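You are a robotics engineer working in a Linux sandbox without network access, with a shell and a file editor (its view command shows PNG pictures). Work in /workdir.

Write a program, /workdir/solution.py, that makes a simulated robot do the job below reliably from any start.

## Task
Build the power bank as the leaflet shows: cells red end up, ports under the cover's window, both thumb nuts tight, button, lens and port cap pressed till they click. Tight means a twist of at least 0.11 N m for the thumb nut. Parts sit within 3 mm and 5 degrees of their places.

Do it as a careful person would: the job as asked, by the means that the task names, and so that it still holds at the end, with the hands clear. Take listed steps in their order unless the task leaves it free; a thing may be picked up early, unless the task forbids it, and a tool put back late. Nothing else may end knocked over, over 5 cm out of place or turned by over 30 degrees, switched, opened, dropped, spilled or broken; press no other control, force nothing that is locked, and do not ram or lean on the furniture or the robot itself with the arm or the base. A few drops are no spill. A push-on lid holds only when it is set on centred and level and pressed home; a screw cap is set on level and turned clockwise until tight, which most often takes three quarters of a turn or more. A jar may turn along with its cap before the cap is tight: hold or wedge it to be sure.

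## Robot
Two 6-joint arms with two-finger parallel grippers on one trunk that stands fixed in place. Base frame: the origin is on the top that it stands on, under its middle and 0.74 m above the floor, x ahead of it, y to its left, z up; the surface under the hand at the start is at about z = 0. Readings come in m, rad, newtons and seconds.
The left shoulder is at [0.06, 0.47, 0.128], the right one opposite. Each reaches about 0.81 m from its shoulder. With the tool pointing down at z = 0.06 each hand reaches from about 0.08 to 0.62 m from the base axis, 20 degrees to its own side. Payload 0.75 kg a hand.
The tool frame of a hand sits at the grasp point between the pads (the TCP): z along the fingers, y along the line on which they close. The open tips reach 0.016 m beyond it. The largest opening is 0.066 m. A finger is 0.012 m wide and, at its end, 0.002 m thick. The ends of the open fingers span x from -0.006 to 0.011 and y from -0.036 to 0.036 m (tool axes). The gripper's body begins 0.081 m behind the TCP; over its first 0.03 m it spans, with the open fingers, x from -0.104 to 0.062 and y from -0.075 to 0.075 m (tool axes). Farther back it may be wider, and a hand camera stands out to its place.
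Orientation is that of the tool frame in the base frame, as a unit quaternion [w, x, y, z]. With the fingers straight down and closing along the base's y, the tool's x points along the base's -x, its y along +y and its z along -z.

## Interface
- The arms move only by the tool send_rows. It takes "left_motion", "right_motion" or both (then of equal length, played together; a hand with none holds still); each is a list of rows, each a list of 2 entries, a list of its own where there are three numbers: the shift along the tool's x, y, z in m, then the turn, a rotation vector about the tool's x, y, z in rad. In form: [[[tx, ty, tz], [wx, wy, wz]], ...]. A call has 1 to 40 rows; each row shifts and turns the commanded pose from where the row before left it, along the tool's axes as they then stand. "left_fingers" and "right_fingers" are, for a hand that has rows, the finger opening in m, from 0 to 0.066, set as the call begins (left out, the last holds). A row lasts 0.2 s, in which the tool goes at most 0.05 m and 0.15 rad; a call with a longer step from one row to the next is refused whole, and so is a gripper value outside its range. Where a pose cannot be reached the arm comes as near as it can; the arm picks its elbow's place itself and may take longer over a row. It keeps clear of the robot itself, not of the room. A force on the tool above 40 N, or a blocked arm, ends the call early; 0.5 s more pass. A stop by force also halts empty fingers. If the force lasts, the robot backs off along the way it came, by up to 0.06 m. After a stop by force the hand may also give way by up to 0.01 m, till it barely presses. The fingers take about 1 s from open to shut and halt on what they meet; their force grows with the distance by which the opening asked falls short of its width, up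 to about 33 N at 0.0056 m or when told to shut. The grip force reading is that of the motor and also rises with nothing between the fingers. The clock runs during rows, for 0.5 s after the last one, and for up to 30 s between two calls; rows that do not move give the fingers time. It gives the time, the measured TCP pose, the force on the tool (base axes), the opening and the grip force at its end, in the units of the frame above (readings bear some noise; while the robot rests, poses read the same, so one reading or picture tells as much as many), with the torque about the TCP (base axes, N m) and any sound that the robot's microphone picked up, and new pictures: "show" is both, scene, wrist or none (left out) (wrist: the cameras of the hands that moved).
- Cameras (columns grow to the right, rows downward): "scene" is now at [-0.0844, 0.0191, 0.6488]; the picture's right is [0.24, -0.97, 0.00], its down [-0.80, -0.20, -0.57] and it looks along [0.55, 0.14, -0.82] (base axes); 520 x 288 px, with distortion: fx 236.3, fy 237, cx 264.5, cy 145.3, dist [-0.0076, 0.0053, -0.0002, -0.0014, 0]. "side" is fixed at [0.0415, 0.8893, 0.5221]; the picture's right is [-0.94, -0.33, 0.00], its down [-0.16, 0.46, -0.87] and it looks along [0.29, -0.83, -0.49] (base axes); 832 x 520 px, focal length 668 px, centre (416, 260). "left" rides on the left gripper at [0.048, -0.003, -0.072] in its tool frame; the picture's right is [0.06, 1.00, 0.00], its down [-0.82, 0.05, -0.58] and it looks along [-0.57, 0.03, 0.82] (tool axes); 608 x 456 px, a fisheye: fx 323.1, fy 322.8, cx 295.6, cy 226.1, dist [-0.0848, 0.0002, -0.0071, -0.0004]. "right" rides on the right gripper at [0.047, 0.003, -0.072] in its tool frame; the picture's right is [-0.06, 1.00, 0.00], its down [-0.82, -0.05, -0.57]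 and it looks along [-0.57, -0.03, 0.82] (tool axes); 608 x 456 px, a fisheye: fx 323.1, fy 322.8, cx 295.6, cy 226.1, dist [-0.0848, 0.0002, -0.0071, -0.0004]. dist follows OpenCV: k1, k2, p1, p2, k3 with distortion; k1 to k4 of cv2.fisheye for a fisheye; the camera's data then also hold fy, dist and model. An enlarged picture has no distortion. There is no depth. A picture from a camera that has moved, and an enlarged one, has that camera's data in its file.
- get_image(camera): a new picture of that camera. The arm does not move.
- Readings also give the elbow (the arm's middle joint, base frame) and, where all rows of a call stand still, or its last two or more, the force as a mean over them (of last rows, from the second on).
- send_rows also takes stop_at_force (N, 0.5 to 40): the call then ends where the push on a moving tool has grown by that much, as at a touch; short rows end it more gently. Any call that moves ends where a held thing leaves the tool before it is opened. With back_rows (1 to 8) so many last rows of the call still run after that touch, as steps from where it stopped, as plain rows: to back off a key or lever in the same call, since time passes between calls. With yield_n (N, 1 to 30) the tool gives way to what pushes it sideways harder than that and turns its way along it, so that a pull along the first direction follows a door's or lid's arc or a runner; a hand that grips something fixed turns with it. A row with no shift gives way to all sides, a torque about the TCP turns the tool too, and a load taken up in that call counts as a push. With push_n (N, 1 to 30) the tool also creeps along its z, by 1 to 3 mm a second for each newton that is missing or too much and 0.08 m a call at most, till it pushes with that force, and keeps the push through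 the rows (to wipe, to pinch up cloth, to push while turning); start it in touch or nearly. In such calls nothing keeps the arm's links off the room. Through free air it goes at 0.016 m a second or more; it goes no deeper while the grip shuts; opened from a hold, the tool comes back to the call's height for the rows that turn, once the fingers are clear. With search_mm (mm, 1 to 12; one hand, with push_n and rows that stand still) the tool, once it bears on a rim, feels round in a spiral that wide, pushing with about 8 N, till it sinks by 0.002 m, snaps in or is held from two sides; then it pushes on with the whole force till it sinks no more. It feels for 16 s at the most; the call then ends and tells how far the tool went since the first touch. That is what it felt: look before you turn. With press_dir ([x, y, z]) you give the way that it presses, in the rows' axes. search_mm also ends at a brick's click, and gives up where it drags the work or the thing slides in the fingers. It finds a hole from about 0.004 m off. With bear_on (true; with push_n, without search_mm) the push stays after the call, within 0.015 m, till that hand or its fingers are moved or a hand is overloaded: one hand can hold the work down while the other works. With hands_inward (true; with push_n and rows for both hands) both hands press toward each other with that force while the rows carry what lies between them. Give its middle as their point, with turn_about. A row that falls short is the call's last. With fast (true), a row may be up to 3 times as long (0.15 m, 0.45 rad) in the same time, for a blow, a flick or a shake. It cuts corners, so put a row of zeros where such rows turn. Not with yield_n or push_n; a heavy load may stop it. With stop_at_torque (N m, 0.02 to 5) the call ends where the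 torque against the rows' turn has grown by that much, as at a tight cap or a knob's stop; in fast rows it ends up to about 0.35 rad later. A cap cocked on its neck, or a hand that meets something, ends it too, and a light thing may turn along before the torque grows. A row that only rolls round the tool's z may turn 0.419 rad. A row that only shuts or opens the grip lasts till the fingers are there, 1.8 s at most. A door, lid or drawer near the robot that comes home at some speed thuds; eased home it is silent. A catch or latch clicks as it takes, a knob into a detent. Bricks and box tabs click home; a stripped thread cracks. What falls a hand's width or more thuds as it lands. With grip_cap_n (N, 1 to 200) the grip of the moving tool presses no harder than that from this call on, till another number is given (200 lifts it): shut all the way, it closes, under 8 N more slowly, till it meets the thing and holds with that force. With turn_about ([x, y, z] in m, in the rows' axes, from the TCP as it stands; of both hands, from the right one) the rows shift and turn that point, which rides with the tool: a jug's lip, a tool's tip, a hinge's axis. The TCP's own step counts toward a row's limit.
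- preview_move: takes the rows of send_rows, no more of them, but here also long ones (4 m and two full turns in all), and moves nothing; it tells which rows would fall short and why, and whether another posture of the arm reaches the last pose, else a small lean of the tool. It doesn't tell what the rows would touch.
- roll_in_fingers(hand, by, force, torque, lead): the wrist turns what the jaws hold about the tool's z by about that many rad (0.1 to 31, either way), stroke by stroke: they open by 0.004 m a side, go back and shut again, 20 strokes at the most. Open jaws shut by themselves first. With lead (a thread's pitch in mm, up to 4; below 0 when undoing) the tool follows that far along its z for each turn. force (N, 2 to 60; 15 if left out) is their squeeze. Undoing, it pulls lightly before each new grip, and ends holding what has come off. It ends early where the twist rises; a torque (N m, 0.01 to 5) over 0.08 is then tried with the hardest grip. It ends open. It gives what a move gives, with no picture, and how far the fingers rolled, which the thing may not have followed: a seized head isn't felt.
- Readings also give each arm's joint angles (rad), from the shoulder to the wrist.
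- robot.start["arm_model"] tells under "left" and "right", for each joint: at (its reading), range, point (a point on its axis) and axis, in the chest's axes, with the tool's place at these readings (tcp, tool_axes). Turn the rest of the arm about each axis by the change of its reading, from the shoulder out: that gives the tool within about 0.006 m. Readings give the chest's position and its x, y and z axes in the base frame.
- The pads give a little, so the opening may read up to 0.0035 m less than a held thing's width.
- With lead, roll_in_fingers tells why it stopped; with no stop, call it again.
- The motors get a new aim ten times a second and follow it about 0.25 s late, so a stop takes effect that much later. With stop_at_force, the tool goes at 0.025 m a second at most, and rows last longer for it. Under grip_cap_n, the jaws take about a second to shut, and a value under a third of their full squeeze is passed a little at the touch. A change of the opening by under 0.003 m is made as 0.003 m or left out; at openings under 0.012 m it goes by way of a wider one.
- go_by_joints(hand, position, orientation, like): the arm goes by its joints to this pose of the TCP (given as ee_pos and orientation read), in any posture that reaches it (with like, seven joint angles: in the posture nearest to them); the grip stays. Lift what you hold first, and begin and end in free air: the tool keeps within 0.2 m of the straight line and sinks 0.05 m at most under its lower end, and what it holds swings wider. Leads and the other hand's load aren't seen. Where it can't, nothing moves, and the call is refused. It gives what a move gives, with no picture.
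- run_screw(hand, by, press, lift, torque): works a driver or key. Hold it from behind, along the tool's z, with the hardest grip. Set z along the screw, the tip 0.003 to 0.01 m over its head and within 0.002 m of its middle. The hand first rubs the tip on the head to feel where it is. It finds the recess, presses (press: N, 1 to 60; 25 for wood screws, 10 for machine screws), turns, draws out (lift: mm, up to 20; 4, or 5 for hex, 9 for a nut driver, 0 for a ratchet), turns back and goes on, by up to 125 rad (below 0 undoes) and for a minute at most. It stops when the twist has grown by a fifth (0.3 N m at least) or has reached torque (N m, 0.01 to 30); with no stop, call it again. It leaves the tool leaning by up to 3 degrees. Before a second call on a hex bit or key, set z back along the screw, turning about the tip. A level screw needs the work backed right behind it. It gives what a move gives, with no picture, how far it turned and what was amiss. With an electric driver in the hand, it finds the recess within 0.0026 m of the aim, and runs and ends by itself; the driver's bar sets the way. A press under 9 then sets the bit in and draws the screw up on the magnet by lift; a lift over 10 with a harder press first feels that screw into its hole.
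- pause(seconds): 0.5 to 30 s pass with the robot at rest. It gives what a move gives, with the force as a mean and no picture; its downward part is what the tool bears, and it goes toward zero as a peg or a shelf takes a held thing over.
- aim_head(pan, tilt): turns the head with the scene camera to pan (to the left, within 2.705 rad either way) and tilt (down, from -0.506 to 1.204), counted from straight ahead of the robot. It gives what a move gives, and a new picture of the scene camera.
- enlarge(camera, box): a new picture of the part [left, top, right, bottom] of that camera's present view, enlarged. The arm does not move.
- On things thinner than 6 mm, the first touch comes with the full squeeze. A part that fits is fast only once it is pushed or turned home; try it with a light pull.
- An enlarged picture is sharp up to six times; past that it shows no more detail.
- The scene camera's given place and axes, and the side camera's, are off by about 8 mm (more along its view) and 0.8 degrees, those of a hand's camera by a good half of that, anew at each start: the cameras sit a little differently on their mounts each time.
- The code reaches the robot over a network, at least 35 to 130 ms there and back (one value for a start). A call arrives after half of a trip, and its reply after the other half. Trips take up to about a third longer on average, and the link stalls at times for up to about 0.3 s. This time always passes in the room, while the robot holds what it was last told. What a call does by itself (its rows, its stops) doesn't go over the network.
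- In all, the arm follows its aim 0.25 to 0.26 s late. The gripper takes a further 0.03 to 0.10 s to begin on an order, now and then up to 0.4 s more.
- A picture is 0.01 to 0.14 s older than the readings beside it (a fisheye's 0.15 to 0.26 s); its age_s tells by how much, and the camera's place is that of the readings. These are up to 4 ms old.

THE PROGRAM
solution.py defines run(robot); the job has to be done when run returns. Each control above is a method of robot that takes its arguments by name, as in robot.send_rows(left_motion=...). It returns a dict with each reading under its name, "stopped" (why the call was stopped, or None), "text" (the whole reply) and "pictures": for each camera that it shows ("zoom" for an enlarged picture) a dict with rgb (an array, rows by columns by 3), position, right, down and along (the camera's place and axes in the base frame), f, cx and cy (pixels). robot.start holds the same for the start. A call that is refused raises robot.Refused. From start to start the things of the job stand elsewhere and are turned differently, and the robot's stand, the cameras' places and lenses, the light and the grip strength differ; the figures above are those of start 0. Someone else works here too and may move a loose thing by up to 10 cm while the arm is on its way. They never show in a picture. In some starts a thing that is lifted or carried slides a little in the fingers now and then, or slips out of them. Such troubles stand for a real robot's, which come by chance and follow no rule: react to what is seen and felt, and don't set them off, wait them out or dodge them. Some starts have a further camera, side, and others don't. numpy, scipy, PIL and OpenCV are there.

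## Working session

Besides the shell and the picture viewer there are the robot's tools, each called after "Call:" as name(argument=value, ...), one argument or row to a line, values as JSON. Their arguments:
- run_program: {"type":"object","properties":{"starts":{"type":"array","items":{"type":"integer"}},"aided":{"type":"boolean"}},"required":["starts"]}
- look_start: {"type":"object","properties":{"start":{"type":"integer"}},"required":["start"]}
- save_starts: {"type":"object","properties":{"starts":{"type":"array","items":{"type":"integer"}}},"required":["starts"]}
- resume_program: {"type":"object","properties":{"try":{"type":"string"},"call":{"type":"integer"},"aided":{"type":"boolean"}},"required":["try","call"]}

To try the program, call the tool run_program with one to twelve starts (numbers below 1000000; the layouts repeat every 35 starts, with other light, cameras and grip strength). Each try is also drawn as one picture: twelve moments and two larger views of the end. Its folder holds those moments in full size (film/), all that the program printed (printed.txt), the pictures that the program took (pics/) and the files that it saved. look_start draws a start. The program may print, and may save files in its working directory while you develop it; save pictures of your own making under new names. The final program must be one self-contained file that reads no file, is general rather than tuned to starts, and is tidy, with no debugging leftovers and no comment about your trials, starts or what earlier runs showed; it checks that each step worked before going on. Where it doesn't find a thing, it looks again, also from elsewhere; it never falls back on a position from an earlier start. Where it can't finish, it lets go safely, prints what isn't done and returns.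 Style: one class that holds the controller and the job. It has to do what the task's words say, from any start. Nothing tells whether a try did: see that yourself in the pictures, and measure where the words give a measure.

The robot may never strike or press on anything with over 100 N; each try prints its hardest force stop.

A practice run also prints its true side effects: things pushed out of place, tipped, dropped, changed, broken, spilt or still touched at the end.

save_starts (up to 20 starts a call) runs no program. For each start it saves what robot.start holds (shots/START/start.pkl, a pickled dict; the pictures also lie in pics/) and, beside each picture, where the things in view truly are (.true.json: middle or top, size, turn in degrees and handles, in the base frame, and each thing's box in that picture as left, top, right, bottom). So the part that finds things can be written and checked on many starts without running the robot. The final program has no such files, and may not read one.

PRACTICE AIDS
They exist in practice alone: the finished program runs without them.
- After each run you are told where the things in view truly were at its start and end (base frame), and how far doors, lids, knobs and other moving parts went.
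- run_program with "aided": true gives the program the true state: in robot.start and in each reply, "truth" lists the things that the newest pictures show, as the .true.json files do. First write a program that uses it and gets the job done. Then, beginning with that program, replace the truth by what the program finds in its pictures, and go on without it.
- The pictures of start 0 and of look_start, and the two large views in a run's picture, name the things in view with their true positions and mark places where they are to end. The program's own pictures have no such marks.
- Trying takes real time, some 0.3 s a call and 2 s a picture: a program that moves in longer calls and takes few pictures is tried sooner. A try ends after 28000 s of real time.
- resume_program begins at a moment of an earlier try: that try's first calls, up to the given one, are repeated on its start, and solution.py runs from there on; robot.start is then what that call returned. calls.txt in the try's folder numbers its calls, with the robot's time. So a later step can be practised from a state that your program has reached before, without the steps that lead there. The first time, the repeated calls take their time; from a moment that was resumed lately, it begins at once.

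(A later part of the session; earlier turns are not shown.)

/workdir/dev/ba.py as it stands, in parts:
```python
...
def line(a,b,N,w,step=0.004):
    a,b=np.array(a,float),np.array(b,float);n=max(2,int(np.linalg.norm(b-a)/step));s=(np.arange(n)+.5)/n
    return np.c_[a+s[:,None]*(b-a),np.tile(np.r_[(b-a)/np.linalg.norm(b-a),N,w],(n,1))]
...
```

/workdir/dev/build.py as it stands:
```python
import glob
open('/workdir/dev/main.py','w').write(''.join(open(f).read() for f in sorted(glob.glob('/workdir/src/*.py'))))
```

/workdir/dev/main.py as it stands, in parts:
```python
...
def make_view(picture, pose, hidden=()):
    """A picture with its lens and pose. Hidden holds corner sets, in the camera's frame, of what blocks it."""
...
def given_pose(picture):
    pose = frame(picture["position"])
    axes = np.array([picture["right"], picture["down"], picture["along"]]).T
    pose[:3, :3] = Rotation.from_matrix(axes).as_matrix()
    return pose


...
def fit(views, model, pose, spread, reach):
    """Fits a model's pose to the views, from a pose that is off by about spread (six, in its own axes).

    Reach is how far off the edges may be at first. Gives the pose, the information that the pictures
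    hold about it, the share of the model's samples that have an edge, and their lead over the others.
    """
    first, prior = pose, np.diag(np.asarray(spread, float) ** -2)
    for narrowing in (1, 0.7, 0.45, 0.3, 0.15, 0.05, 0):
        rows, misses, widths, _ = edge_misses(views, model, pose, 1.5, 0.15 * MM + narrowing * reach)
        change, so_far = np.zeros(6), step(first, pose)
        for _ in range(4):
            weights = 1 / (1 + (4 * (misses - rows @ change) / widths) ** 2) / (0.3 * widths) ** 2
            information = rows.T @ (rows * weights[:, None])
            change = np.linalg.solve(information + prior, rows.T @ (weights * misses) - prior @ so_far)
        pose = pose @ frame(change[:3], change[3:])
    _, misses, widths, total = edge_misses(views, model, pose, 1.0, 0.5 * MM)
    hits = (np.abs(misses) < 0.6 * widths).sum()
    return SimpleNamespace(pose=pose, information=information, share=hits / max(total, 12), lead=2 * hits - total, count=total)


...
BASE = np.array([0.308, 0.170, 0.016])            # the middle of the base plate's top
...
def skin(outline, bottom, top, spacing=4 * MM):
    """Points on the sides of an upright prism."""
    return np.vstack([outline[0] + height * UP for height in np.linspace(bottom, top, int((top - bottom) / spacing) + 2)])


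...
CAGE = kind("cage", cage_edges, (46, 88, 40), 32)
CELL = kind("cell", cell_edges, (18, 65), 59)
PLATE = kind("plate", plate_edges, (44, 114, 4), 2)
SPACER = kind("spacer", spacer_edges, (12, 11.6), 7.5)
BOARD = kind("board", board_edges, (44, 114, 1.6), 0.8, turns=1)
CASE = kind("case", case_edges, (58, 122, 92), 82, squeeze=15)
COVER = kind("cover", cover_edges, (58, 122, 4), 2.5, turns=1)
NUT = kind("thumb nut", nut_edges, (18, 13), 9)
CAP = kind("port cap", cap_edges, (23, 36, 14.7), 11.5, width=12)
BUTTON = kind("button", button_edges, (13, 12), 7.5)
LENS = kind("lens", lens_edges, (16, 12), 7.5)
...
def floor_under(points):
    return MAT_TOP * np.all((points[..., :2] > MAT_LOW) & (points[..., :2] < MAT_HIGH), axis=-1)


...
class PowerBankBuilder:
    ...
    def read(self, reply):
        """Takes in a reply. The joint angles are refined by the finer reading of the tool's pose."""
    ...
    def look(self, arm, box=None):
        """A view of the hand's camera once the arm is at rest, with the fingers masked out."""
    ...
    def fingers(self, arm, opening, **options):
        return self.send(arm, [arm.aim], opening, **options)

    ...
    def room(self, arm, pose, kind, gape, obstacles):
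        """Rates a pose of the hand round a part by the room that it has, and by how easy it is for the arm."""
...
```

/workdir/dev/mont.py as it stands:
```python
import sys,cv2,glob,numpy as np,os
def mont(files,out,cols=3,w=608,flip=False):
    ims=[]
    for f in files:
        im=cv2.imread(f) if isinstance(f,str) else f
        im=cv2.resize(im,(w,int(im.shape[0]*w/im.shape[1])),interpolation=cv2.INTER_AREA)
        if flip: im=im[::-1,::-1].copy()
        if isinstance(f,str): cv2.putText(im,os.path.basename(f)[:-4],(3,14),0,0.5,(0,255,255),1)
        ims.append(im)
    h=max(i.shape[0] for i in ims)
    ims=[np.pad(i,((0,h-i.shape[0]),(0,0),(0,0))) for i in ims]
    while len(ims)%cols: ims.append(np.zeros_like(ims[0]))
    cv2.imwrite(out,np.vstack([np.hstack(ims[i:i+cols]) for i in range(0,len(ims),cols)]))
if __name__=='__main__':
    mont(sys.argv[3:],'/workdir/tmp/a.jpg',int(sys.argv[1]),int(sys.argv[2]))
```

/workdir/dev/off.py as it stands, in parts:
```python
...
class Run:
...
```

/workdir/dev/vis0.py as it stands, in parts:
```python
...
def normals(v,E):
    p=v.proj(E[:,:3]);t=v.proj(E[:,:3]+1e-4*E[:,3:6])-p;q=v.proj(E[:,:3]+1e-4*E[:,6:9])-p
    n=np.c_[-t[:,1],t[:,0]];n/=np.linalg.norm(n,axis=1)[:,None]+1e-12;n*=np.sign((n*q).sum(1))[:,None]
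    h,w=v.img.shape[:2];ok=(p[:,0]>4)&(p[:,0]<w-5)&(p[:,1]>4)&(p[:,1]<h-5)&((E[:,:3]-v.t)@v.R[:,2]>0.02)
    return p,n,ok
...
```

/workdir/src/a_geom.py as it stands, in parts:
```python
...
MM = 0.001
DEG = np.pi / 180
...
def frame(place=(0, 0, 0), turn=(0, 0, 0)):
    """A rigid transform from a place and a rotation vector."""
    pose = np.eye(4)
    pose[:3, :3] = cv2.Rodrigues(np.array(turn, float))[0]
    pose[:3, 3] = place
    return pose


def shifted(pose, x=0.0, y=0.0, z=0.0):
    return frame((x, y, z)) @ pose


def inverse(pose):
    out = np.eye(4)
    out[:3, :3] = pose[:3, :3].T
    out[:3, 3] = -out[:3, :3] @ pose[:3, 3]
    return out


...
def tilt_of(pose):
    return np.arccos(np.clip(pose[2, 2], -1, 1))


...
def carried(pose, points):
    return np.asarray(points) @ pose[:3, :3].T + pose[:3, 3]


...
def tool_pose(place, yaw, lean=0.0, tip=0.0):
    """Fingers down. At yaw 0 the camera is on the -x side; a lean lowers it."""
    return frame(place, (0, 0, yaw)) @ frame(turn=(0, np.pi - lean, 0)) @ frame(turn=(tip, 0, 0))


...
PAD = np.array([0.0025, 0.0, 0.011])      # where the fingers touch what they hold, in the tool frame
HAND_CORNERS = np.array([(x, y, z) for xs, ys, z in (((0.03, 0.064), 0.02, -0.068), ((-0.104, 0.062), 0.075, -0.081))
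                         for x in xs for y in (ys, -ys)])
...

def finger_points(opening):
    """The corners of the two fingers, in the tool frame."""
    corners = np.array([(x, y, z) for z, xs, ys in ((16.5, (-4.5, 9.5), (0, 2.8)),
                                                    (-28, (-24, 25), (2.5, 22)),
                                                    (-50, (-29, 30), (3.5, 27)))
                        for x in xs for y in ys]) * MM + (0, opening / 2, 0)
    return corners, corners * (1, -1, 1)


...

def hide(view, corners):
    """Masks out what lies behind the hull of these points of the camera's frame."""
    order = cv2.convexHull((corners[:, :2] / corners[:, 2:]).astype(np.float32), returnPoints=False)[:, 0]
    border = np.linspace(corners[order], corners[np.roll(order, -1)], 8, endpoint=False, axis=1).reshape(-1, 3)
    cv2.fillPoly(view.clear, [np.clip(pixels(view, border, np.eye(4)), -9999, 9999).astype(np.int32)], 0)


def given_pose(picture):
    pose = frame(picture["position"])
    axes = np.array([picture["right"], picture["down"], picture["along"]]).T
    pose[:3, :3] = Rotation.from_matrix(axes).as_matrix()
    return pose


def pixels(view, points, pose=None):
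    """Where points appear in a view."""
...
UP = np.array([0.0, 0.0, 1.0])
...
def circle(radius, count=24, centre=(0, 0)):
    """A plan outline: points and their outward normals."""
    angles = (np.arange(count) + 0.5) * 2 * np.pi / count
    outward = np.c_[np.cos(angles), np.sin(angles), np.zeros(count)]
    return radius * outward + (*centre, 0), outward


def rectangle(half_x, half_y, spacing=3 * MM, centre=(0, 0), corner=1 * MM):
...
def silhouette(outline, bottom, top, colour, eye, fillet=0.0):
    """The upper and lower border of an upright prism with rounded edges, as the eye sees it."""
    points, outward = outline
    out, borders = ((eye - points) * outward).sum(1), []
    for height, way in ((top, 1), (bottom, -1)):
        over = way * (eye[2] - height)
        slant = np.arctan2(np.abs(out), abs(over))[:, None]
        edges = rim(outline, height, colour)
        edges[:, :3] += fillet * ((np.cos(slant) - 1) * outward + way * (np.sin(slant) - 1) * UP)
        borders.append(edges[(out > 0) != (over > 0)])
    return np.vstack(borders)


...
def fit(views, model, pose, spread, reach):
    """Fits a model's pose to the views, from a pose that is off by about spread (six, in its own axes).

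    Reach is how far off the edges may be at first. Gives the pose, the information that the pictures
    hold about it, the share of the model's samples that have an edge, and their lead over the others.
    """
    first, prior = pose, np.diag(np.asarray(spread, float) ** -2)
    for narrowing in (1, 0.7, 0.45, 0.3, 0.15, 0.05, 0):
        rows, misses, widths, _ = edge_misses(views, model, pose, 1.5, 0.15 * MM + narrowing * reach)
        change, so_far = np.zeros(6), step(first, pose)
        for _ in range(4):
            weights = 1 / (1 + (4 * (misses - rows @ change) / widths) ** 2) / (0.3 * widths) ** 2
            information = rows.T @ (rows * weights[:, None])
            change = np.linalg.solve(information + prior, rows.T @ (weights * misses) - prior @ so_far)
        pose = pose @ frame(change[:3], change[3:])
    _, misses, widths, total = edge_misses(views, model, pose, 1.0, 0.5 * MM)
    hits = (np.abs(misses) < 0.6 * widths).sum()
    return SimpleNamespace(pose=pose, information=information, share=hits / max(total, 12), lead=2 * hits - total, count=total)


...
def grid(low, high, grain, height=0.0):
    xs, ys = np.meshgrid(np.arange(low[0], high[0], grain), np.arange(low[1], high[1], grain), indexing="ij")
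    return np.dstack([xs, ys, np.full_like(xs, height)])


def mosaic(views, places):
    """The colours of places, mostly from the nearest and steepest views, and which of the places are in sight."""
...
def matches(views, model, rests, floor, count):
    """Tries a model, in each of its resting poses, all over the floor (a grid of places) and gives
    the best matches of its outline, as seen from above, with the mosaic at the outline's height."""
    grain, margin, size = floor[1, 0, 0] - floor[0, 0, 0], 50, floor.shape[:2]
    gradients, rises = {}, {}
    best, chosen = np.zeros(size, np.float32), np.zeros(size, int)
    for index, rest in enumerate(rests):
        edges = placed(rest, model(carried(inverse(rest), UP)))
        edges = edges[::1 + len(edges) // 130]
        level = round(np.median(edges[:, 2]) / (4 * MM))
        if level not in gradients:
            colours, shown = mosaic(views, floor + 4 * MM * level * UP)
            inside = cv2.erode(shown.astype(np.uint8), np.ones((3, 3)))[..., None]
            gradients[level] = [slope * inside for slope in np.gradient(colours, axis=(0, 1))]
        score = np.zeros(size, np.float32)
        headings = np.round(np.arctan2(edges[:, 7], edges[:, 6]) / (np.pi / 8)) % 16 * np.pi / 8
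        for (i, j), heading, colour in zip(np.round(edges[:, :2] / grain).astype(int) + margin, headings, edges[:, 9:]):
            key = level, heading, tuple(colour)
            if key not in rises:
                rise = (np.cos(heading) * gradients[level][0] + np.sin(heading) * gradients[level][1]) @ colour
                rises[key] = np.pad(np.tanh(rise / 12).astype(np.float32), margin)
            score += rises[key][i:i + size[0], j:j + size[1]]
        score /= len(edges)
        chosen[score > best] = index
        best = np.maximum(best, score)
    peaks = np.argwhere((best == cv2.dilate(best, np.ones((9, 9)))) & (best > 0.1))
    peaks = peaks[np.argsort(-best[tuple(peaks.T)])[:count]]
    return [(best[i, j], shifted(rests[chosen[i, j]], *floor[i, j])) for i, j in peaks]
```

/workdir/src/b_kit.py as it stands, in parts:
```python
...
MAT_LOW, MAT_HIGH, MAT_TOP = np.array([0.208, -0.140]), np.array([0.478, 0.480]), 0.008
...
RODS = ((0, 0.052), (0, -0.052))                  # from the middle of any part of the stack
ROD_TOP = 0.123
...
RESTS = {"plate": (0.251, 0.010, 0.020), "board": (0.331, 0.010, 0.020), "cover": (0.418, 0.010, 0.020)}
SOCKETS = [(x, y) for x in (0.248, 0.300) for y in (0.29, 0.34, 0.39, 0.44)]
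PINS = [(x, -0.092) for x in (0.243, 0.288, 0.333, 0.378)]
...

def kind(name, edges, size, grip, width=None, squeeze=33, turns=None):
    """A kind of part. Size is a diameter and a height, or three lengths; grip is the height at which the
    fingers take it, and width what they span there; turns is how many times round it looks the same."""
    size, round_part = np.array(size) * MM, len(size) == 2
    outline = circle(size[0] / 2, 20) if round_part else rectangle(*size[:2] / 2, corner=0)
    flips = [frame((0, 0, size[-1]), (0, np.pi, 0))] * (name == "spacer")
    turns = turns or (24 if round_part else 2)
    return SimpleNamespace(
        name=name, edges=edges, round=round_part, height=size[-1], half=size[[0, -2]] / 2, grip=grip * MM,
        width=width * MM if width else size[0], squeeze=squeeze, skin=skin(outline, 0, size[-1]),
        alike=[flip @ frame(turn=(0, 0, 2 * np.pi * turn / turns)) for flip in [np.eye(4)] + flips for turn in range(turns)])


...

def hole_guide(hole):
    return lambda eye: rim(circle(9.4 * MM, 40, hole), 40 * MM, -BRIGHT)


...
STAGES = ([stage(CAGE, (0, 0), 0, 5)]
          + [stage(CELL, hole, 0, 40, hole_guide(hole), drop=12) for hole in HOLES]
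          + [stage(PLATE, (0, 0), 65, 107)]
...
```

View /workdir/tmp/a.jpg

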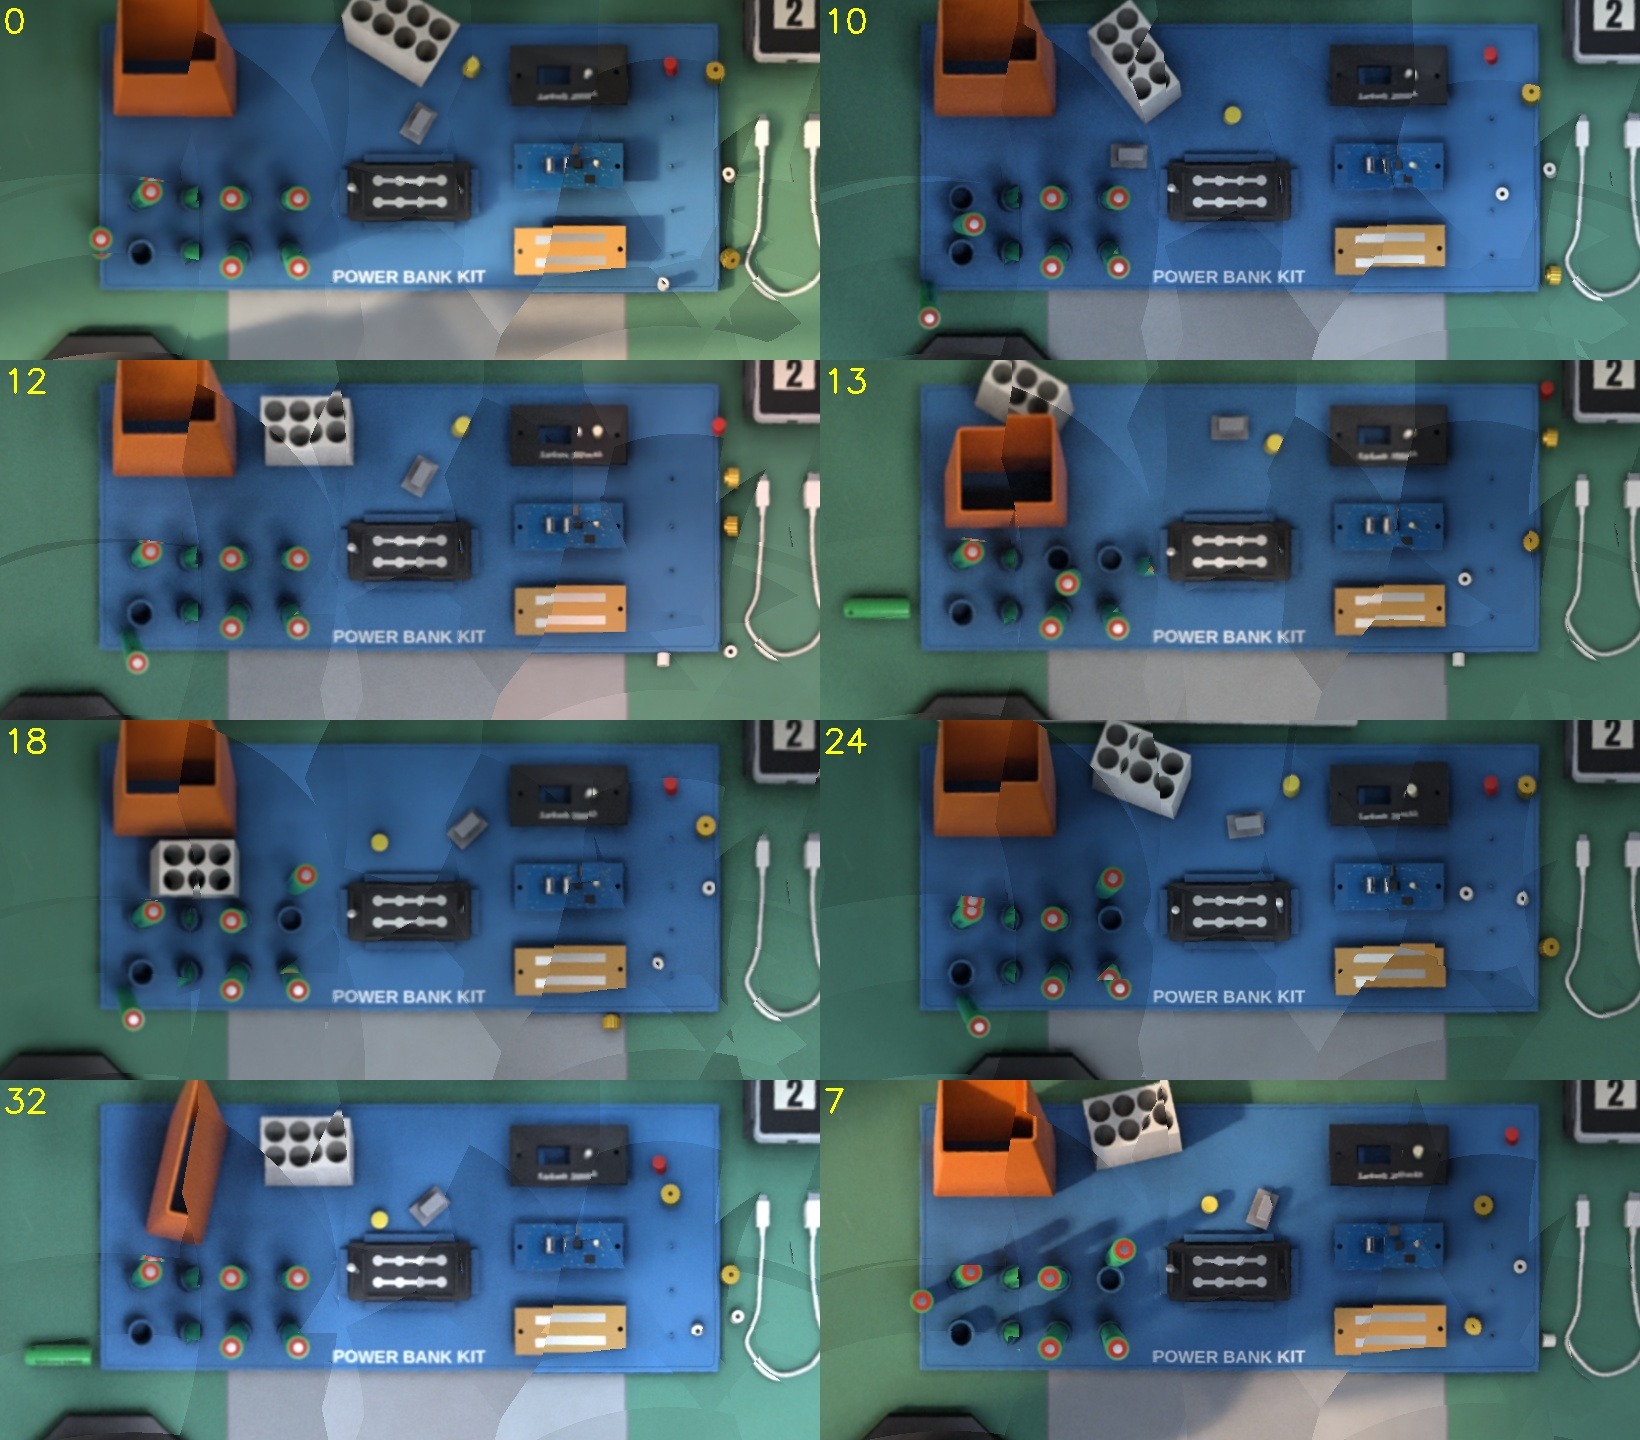

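```bash
cd /workdir && python3 - <<'E'
import re
p='src/a_geom.py';s=open(p).read()
old=s[s.index('def hide(view, corners):'):s.index('def given_pose')]
new='''def hide(view, corners):
    """Masks out what lies behind the hull of these points of the camera's frame."""
    corners = corners[corners[:, 2] > 0.01]
    if len(corners) > 2:
        order = cv2.convexHull((corners[:, :2] / corners[:, 2:]).astype(np.float32), returnPoints=False)[:, 0]
        border = np.linspace(corners[order], corners[np.roll(order, -1)], 8, endpoint=False, axis=1).reshape(-1, 3)
        cv2.fillPoly(view.clear, [np.clip(pixels(view, border, np.eye(4)), -9999, 9999).astype(np.int32)], 0)


def conceal(views, points):
    for view in views:
        hide(view, carried(inverse(view.pose), points))


'''
s=s.replace(old,new)
s=s.replace('''from a pose that is off by about spread (six, in its own axes).''','''from a pose that is off by about spread (six, in the mat's axes).''')
s=s.replace('''    first, prior = pose, np.diag(np.asarray(spread, float) ** -2)
''','''    axes = np.kron(np.eye(2), pose[:3, :3])
    first, prior = pose, axes.T @ np.diag(np.asarray(spread, float) ** -2) @ axes
''')
s=s.replace('''def finger_points(opening):
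    """The corners of the two fingers, in the tool frame."""
    corners = np.array([(x, y, z) for z, xs, ys in ((16.5, (-4.5, 9.5), (0, 2.8)),
                                                    (-28, (-24, 25), (2.5, 22)),
                                                    (-50, (-29, 30), (3.5, 27)))
                        for x in xs for y in ys]) * MM + (0, opening / 2, 0)
''','''def finger_points(opening):
    """The corners of the two fingers, in the tool frame."""
    corners = FINGER_CORNERS + (0, opening / 2, 0)
''')
s=s.replace('''HAND_CORNERS =''','''FINGER_CORNERS = np.array([(x, y, z) for z, xs, ys in ((16.5, (-4.5, 9.5), (0, 2.8)), (-28, (-24, 25), (2.5, 22)),
                                                       (-50, (-29, 30), (3.5, 27))) for x in xs for y in ys]) * MM
HAND_CORNERS =''',1)
open(p,'w').write(s)
E
cd dev; python3 build.py; cat > t19.py <<'E'
from off import *
def resting(k,yaw,tilt,lift=0):
    pose=frame(turn=(0,0,yaw*DEG))@frame(turn=(tilt*DEG,0,0))@frame(-k.height/2*UP)
    return shifted(pose,z=lift-carried(pose,k.skin)[:,2].min())
def rests(k,lift=0):
    if not k.round: return [resting(k,y,0,lift) for y in range(0,360//len(k.alike),4 if k is not CAP else 10)]
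    return [np.eye(4)]
def lying(k): return [resting(k,y,90) for y in range(0,360 if k is NUT else 180,6 if k is CELL else 22)]
def col(vs,k,pose):
    p=carried(pose,k.skin);p=p[p[:,2]>p[:,2].max()-.002];p=p.mean(0)+.65*(p-p.mean(0));c,ok=mosaic(vs,p[None]);c=np.median(c[0],0);return '%d,%d,%d/%d'%(*(100*c/(c.sum()+1e-9)),c.sum()/3)
for d in sys.argv[1:]:
    r=Run(d);ls=[l for l in r.looks if l['box'] is None and l['n']<100];ls=[l for l in ls if l['arm']=='left'][-9:]+[l for l in ls if l['arm']=='right'][-3:];vs=[r.view(l['n']) for l in ls]
    print(d);p=grid((.1,-.3),(.5,.62),.0015);p[...,2]=floor_under(p)
    conceal(vs,carried(frame(BASE),skin(rectangle(.031,.063),0,.002)))
    for k,R,n in [(CASE,rests(CASE),1),(CAGE,rests(CAGE),1),(COVER,rests(COVER,.012),1),(PLATE,rests(PLATE,.012),1),(BOARD,rests(BOARD,.012),1),(CELL,rests(CELL),8)]:
        P=matches(vs,k.edges,R,p,n+1);out=[]
        for s,q in P[:n]:
            if s<.5: continue
            f=fit(vs,k.edges,q,(.003,.003,.004,.02,.02,.05),.002);out.append((s,f))
        for s,f in out: conceal(vs,carried(f.pose,k.skin))
        print(' ',k.name[:5],' '.join('%.2f/%.2f(z%.0f t%.0f)'%(s,f.share,f.pose[2,3]*1000,tilt_of(f.pose)/DEG) for s,f in out),'next %.2f'%P[-1][0],end='')
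    print()
    for k,R,n in [(CELL,lying(CELL),2),(CAP,rests(CAP),3)]+[(k,rests(k)+lying(k),n) for k,n in((BUTTON,2),(LENS,3),(NUT,4),(SPACER,4))]:
        P=matches(vs,k.edges,R,p,n)
        print(' ',k.name[:6],' '.join('%.2f(%.0f,%.0f%s)%s'%(s,*carried(q,k.height/2*UP)[:2]*1000,',L'*int(q[2,2]<.5),col(vs,k,q)) for s,q in P))
E
time python3 t19.py 023_start0 023_start13 023_start7 023_start32
```

```text
023_start0
  case 0.54/0.87(z8 t0) next 0.30  cage 0.67/0.90(z8 t1) next 0.51  cover 0.79/0.86(z22 t0) next 0.54  plate 0.99/0.98(z20 t0) next 0.39  board 0.76/0.67(z20 t1) next 0.43  cell 0.96/0.66(z9 t3) 0.94/0.70(z8 t0) 0.93/0.68(z8 t3) 0.93/0.65(z9 t2) 0.91/0.75(z9 t3) 0.91/0.73(z9 t2) 0.91/0.67(z8 t1) 0.87/0.73(z9 t0) next 0.47
  cell 0.31(222,-165,L)30,39,29/140 0.31(412,126,L)19,33,47/71
  port c 0.63(376,161)27,32,39/84 0.56(369,-235)35,33,30/187 0.53(451,-193)34,33,31/60
  button 0.93(429,-91)64,18,17/79 0.62(216,-84)33,33,32/245
  lens 0.97(429,-93)61,19,18/76 0.96(429,108)43,39,16/140 0.89(423,-135)49,38,12/111
  thumb  0.91(424,-135)48,37,13/111 0.86(430,108,L)43,39,17/138 0.81(241,-148,L)47,38,14/124 0.79(429,-93,L)61,19,18/81
  spacer 1.00(325,-148)34,33,31/241 1.00(216,-84)33,33,32/245 0.88(226,138,L)29,33,36/203 0.87(432,-91,L)65,18,16/81
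023_start13
  case 0.66/0.84(z8 t0) next 0.35  cage 0.75/0.89(z8 t1) next 0.64  cover 0.81/0.88(z21 t0) next 0.56  plate 0.96/0.99(z20 t0) next 0.37  board 0.75/0.69(z20 t0) next 0.43  cell 0.95/0.76(z9 t0) 0.94/0.64(z9 t0) 0.93/0.67(z8 t1) 0.91/0.68(z8 t1) 0.91/0.69(z8 t4) 0.91/0.63(z9 t1) 0.90/0.85(z9 t0) next 0.35
  cell 0.44(250,522,L)23,47,28/110 0.36(394,-148,L)25,41,32/65
  port c 0.59(432,171)30,32,37/99 0.54(369,-235)31,34,34/118 0.47(367,-184)30,35,33/95
  button 0.87(471,-147)60,20,19/62 0.56(282,-67)33,33,33/190
  lens 0.98(412,126)43,39,17/164 0.98(316,-132)47,38,13/121 0.94(421,-151)46,38,15/109
  thumb  0.99(316,-132)47,38,13/120 0.88(414,128,L)43,39,17/159 0.77(421,-151,L)48,38,13/106 0.71(282,-67)31,33,35/150
  spacer 1.00(282,-67)33,33,32/191 0.89(423,-151,L)47,38,14/111 0.86(415,128,L)44,39,16/165 0.86(226,102)27,33,38/169
023_start7
  case  next 0.32  cage 0.93/0.90(z8 t0) next 0.68  cover 0.83/0.92(z20 t0) next 0.54  plate 0.98/0.99(z20 t0) next 0.38  board 0.71/0.79(z20 t1) next 0.39  cell 0.98/0.89(z8 t0) 0.97/0.77(z8 t1) 0.95/0.74(z8 t1) 0.95/0.76(z8 t2) 0.95/0.67(z9 t1) 0.95/0.72(z8 t1) 0.94/0.66(z8 t1) 0.90/0.68(z9 t0) next 0.49
  cell 0.37(415,458,L)60,29,10/126 0.36(427,458,L)59,30,10/122
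  port c 0.63(372,138)28,33,38/110 0.54(372,-237)30,33,36/94 0.49(451,-238)31,32,35/93
  button 0.93(441,-112)60,18,20/74 0.65(312,-120)32,33,33/191
  lens 0.99(375,191)42,38,18/184 0.98(255,-73)46,38,15/133 0.98(370,-85)47,38,14/101
  thumb  0.98(255,-75)45,38,16/134 0.98(370,-85)47,38,14/101 0.89(373,191,L)42,39,18/179 0.79(438,-112,L)60,18,20/74
  spacer 1.00(312,-120)33,33,33/193 0.93(375,191,L)44,39,16/185 0.89(240,-151,L)32,33,33/186 0.88(438,462,L)51,31,17/149
023_start32
  case 0.67/0.89(z8 t0) next 0.43  cage 0.94/0.92(z9 t0) next 0.71  cover 0.86/0.87(z21 t0) next 0.58  plate 0.98/0.98(z20 t1) next 0.41  board 0.80/0.69(z20 t1) next 0.46  cell 0.98/0.72(z8 t0) 0.96/0.71(z8 t2) 0.96/0.69(z8 t2) 0.95/0.66(z8 t2) 0.95/0.66(z8 t1) 0.95/0.70(z8 t4) 0.95/0.64(z8 t2) next 0.42
  cell 0.47(330,-148,L)23,39,36/117 0.46(280,-148,L)24,39,35/118
  port c 0.68(373,150)29,31,38/122 0.58(372,-237)28,34,36/147 0.56(451,-192)29,32,37/97
  button 0.97(411,-81)56,20,23/116 0.78(250,-118)32,33,33/248
  lens 0.99(358,200)40,39,20/201 0.99(381,-91)44,38,16/160 0.99(409,-82)52,22,24/103
  thumb  0.99(382,-91)44,38,17/160 0.98(304,-151)43,38,17/159 0.89(358,200,L)39,39,20/197 0.86(411,-81,L)52,21,25/118
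  spacer 1.00(250,-118)32,33,33/248 1.00(264,-157)33,33,33/245 0.92(360,200,L)41,40,18/200 0.89(414,-81,L)57,20,21/116
real	0m27.089s
user	0m27.236s
sys	0m0.832s
```

```bash
cd /workdir && python3 - <<'E'
p='src/a_geom.py';s=open(p).read()
s=s.replace('''        borders.append(edges[(out > 0) != (over > 0)])''','''        edges[:, 6:9] -= way * UP
        borders.append(edges[(out > 0) != (over > 0)])''')
s=s.replace('''        edges = edges[::1 + len(edges) // 130]
''','''        edges = edges[np.abs(edges[:, 5]) < 0.7]
        edges = edges[::1 + len(edges) // 130]
''')
s=s.replace('''        headings = np.round(np.arctan2(edges[:, 7], edges[:, 6]) / (np.pi / 8)) % 16 * np.pi / 8
''','''        normals = np.cross(edges[:, 3:6], UP)
        normals *= np.sign((normals * edges[:, 6:9]).sum(1, keepdims=True))
        headings = np.round(np.arctan2(normals[:, 1], normals[:, 0]) / (np.pi / 8)) % 16 * np.pi / 8
''')
open(p,'w').write(s)

p='src/b_kit.py';s=open(p).read()
a=s.index('def kind(name, edges');b=s.index('def hole_guide')
s=s[:a]+'''def grip(height, angle, along=0.0, pad=PAD, yaw=-90):
    """The hand's pose on a part: closing along the part's x, and leaning from its z by an angle."""
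    return tool_pose((0, along, height), yaw * DEG, angle * DEG) @ frame(-np.array(pad))


def kind(name, edges, size, height, width=None, squeeze=33, turns=None, hue=None, slack=0):
    """A kind of part. Size is a diameter and a height, or three lengths, in mm. The fingers take it at height and
    span width there. Turns is how many times round it looks the same, hue its shares of red, green and blue,
    and slack how far from its middle it may be held."""
    size, round_part = np.array(size) * MM, len(size) == 2
    outline = circle(size[0] / 2, 20) if round_part else rectangle(*size[:2] / 2, corner=0)
    flips = [frame((0, 0, size[-1]), (0, np.pi, 0))] * (edges is spacer_edges)
    turns = turns or (24 if round_part else 2)
    return SimpleNamespace(
        name=name, edges=edges, round=round_part, height=size[-1], half=size[[0, -2]] / 2, hue=hue,
        width=width * MM if width else size[0], squeeze=squeeze, skin=skin(outline, 0, size[-1]),
        alike=[flip @ frame(turn=(0, 0, 2 * np.pi * turn / turns)) for flip in [np.eye(4)] + flips for turn in range(turns)],
        grips=[grip(height * MM, lean, along * MM, yaw=yaw) for along in sorted({0, slack, -slack})
               for lean in (0, 8, -8, 16, -16, 24, -24) for yaw in (-90, 90)[:1 + (turns == 1)]])


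CAGE = kind("cage", cage_edges, (46, 88, 40), 32, slack=21)
CELL = kind("cell", cell_edges, (18, 65), 59)
PLATE = kind("plate", plate_edges, (44, 114, 4), 2)
SPACER = kind("spacer", spacer_edges, (12, 11.6), 7.5, hue=(33, 33, 33))
BOARD = kind("board", board_edges, (44, 114, 1.6), 0.8, turns=1)
CASE = kind("case", case_edges, (58, 122, 92), 82, squeeze=15, slack=25)
COVER = kind("cover", cover_edges, (58, 122, 4), 2.5, turns=1)
NUT = kind("thumb nut", nut_edges, (18, 13), 9, hue=(46, 38, 15))
CAP = kind("port cap", cap_edges, (23, 36, 14.7), 11.5, width=12, hue=(29, 32, 38))
BUTTON = kind("button", button_edges, (13, 12), 7.5, hue=(60, 20, 20))
LENS = kind("lens", lens_edges, (16, 12), 7.5, hue=(42, 39, 18))
NUT.skin = np.vstack([skin(circle(5.5 * MM, 20), 0, 0)[:20], skin(circle(9 * MM, 20), 3 * MM, NUT.height)])


def resting(kind, yaw, tilt=0, lift=0.0):
    """A part's pose with its middle over the origin and its lowest point at the lift. Angles are in degrees."""
    pose = frame(turn=(0, 0, yaw * DEG)) @ frame(turn=(tilt * DEG, 0, 0)) @ frame(-kind.height / 2 * UP)
    return shifted(pose, z=lift - carried(pose, kind.skin)[:, 2].min())


def standing(kind, lifts=(0.0,)):
    return [resting(kind, yaw, 0, lift) for lift in lifts for yaw in range(0, 360 // len(kind.alike), 15 if kind.round else 4)]


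def toppled(kind, tilt=90, spacing=30):
    return [resting(kind, yaw, tilt) for yaw in range(0, 360, spacing)]


def middle_of(kind, pose):
    return carried(pose, kind.height / 2 * UP)


def turning_grips(kind, angles):
    """Grips across a round part that does not stand, some with the very ends of the fingers."""
    waist, reaches = (0.048, (0.011,)) if kind is CELL else (0.008 if kind is NUT else kind.height / 2, (0.011, 0.014, 0.0165))
    return [grip(waist, way * angle, pad=(PAD[0], 0, reach)) for angle in angles for way in (1, -1) for reach in reaches]


# What is sought, from large to small: a kind, the ways it may rest, its hue, and whether it takes a close look.
SOUGHT = ([(kind, standing(kind), None, False) for kind in (CASE, CAGE)]
          + [(kind, standing(kind, (0.012, 0.0)), None, False) for kind in (COVER, PLATE, BOARD)]
          + [(CELL, standing(CELL), None, False), (CELL, toppled(CELL, 90, 6)[:30], (23, 47, 29), True),
             (CAP, standing(CAP)[::2], CAP.hue, True)]
          + [(kind, standing(kind) + toppled(kind), kind.hue, True) for kind in (BUTTON, LENS, NUT, SPACER)])

# What stands on the mat for good: the rods, the base in its nest, the sockets, rests and pins, and the mat's edge.
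# Then what stands round it: the leaflet, the phones, their cables and the arms' feet.
FIXTURES = np.vstack(
    [skin(circle(2 * MM, 6, BASE[:2] + rod), BASE[2], ROD_TOP) for rod in RODS]
    + [skin(rectangle(0.04, 0.072, centre=BASE[:2]), MAT_TOP, 0.02)]
    + [skin(circle(0.012, 20, socket), MAT_TOP, 0.024, 0.01) for socket in SOCKETS]
    + [skin(rectangle(0.013, 0.003, centre=(x, y + end)), MAT_TOP, z) for x, y, z in RESTS.values() for end in (-0.034, 0.034)]
    + [skin(circle(2 * MM, 6, pin), MAT_TOP, 0.017) for pin in PINS]
    + [rectangle(*(MAT_HIGH - MAT_LOW) / 2 - inset, 2 * MM, (MAT_HIGH + MAT_LOW) / 2)[0] + (MAT_TOP - drop) * UP
       for inset, drop in ((0, 2 * MM), (2 * MM, 0))])


def floor_under(points):
    return MAT_TOP * np.all((points[..., :2] > MAT_LOW) & (points[..., :2] < MAT_HIGH), axis=-1)


def stage(kind, place, height, entry, guide=None, drop=0, crowd=0):
    """A step of the leaflet. Heights are in mm over the base plate: that of the part's underside at the end, and
    where it first meets its guide. Guide gives the edges, in the base's frame, that show past the held part.
    A part with a drop is let go that much above its seat, where the fingers have no room. Crowd is how far
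    its neighbours rise above the entry."""
    return SimpleNamespace(kind=kind, seat=frame((*place, height * MM)), entry=(entry - height) * MM, guide=guide,
                           drop=drop * MM, crowd=crowd * MM)


'''+s[b:]
s=s.replace("hole_guide(hole), drop=12)","hole_guide(hole), drop=12, crowd=25)")
open(p,'w').write(s)
E
cd dev; python3 build.py; time python3 t19.py 023_start32 023_start13 | cut -c1-330; cat /workdir/shots/0/pics/000_side.true.json | python3 -c "
import json,sys
for t in json.load(sys.stdin)['things']: print(t['name'],t['centre'],t.get('size'))"; python3 -c "
import json,glob
S={}
for f in sorted(glob.glob('/workdir/shots/*/pics/*.true.json')):
    th=json.load(open(f))['things']
    for t in th: S.setdefault(t['name'],[]).append((t['centre'],t.get('size'),t.get('yaw')))
for k,v in S.items(): print(k,len(v),v[0])"
```

```text
023_start32
  case 0.67/0.89(z8 t0) next 0.43  cage 0.94/0.92(z9 t0) next 0.71  cover 0.85/0.87(z21 t0) next 0.56  plate 0.98/0.98(z20 t1) next 0.41  board 0.80/0.69(z20 t1) next 0.46  cell 0.98/0.72(z8 t0) 0.96/0.71(z8 t2) 0.96/0.69(z8 t2) 0.95/0.66(z8 t2) 0.95/0.66(z8 t1) 0.95/0.70(z8 t4) 0.95/0.64(z8 t2) next 0.42
  cell 0.56(223,521,L)22,46,31/126 0.50(330,-148,L)24,39,36/119
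  port c 0.68(373,150)29,31,38/122 0.58(372,-237)28,34,36/147 0.56(451,-192)29,32,37/97
  button 0.97(412,-81,L)57,20,22/117 0.78(250,-118)32,33,33/248
  lens 0.99(409,-82,L)56,20,22/118 0.99(358,200)40,39,20/201 0.99(381,-91)44,38,16/160
  thumb  0.99(412,-81,L)50,22,27/116 0.99(382,-91)44,38,17/160 0.98(360,200,L)39,39,21/195 0.98(304,-151)43,38,17/159
  spacer 1.00(250,-118)32,33,33/248 1.00(264,-157,L)32,33,33/234 0.99(412,-81,L)57,20,22/117 0.99(358,200,L)41,40,18/200
023_start13
  case 0.66/0.84(z8 t0) next 0.35  cage 0.75/0.89(z8 t1) next 0.64  cover 0.80/0.88(z21 t0) next 0.54  plate 0.96/0.99(z20 t0) next 0.37  board 0.75/0.69(z20 t0) next 0.43  cell 0.95/0.76(z9 t0) 0.94/0.64(z9 t0) 0.93/0.67(z8 t1) 0.91/0.68(z8 t1) 0.91/0.69(z8 t4) 0.91/0.63(z9 t1) 0.90/0.85(z9 t0) next 0.35
  cell 0.61(250,522,L)23,47,28/110 0.39(424,147,L)27,32,40/93
  port c 0.59(432,171)30,32,37/99 0.54(369,-235)31,34,34/118 0.47(367,-184)30,35,33/95
  button 0.87(471,-147)60,20,19/62 0.56(282,-67)33,33,33/190
  lens 0.98(412,126)43,39,17/164 0.98(316,-132)47,38,13/121 0.94(421,-151)46,38,15/109
  thumb  0.99(316,-132)47,38,13/120 0.97(414,128,L)42,39,18/158 0.92(423,-151,L)46,38,15/91 0.78(471,-147,L)55,23,21/56
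  spacer 1.00(282,-67)33,33,32/191 0.97(420,-151,L)47,38,14/121 0.96(204,-60,L)33,33,32/189 0.96(412,128,L)44,39,16/166
cell cage [0.456, 0.183, 0.028] [0.088, 0.046, 0.04]
cell [0.264, 0.478, 0.041] [0.018, 0.018, 0.065]
cell [0.248, 0.39, 0.041] [0.018, 0.018, 0.065]
cell [0.248, 0.34, 0.041] [0.018, 0.018, 0.065]
cell [0.248, 0.29, 0.041] [0.018, 0.018, 0.065]
cell [0.3, 0.44, 0.041] [0.018, 0.018, 0.065]
cell [0.3, 0.39, 0.041] [0.018, 0.018, 0.065]
cell [0.3, 0.34, 0.041] [0.018, 0.018, 0.065]
cell [0.3, 0.29, 0.041] [0.018, 0.018, 0.065]
contact plate [0.251, 0.01, 0.022] [0.114, 0.044, 0.004]
spacer [0.325, -0.149, 0.006] [0.012, 0.012, 0.012]
spacer [0.215, -0.084, 0.014] [0.012, 0.012, 0.012]
charger board [0.331, 0.01, 0.026] [0.114, 0.044, 0.012]
orange case [0.413, 0.405, 0.054] [0.122, 0.058, 0.092]
top cover [0.418, 0.01, 0.026] [0.122, 0.058, 0.011]
thumb nut [0.241, -0.15, 0.009] [0.018, 0.018, 0.013]
cell cage 140 ([0.456, 0.183, 0.028], [0.088, 0.046, 0.04], -122.0)
cell 1120 ([0.264, 0.478, 0.041], [0.018, 0.018, 0.065], 172.0)
contact plate 140 ([0.251, 0.01, 0.022], [0.114, 0.044, 0.004], -90.0)
spacer 280 ([0.325, -0.149, 0.006], [0.012, 0.012, 0.012], -97.0)
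charger board 140 ([0.331, 0.01, 0.026], [0.114, 0.044, 0.012], -90.0)
orange case 140 ([0.413, 0.405, 0.054], [0.122, 0.058, 0.092], -90.0)
top cover 140 ([0.418, 0.01, 0.026], [0.122, 0.058, 0.011], -90.0)
thumb nut 140 ([0.241, -0.15, 0.009], [0.018, 0.018, 0.013], -64.0)
real	0m12.978s
user	0m12.978s
sys	0m0.624s
```

```bash
cd /workdir/dev && python3 - <<'E'
from off import *
r=Run('023_start0');ls=[l for l in r.looks if l['box'] is None and l['n']<100];vs=[r.view(l['n']) for l in ls]
p=grid((-.05,-.4),(.7,.75),.001);c,ok=mosaic(vs,p)
im=np.ascontiguousarray(c[::-1,::-1,::-1]).astype(np.uint8)
for x in np.arange(0,.7,.1): cv2.line(im,(0,int((.7-x)*1000)),(2000,int((.7-x)*1000)),(0,255,255));cv2.putText(im,'%.1f'%x,(0,int((.7-x)*1000)),0,.6,(0,0,255),2)
for y in np.arange(-.3,.75,.1): cv2.line(im,(int((.75-y)*1000),0),(int((.75-y)*1000),2000),(0,255,255));cv2.putText(im,'%.1f'%y,(int((.75-y)*1000),20),0,.6,(0,0,255),2)
cv2.imwrite('/workdir/tmp/a.jpg',im)
j=json.load(open('/workdir/start0/pics/000_side.json'));P=given_pose(j)
def ray(u,v): return P[:3,:3]@[(u-416)/668,(v-260)/668,1]
for u,v in((155,395),(336,256)):
    d=ray(u,v);print(P[:3,3]-d*P[2,3]/d[2])
d=ray(229,79)
for z in(.15,.2,.25,.3): print(P[:3,3]+d*(z-P[2,3])/d[2])
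E
```

```text
[0.53 0.41 0.  ]
[0.48 0.03 0.  ]
[ 0.93 -0.4   0.15]
[ 0.81 -0.22  0.2 ]
[ 0.69 -0.05  0.25]
[0.57 0.12 0.3 ]
```

View /workdir/tmp/a.jpg

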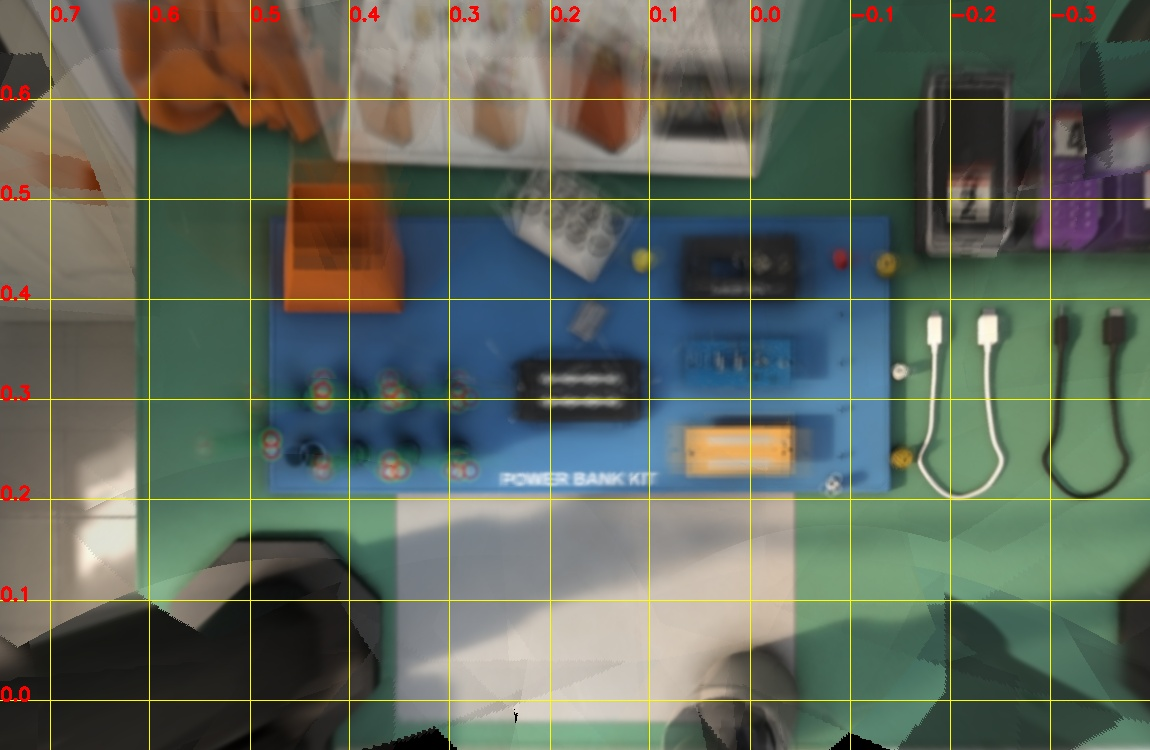

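```bash
cd /workdir/dev && python3 - <<'E'
from off import *
ims=[]
for s in range(35):
    pk=pickle.load(open(f'/workdir/shots/{s}/start.pkl','rb'));pic=pk['pictures']['scene'];v=make_view(pic,given_pose(pic))
    th=json.load(open(f'/workdir/shots/{s}/pics/000_scene.true.json'))['things'];o=[x for x in th if x['name']=='contact plate'][0]['centre'][1]-.01
    p=grid((.42,-.3+o),(.62,.6+o),.002);c,ok=mosaic([v],p);im=np.ascontiguousarray(c[::-1,::-1,::-1]).astype(np.uint8)
    cv2.line(im,(0,60),(999,60),(0,255,255));cv2.putText(im,str(s),(3,22),0,.7,(0,0,255),2);ims.append(im)
mont(ims,'/workdir/tmp/a.jpg',4,450)
E
```

```text
(no output)
```

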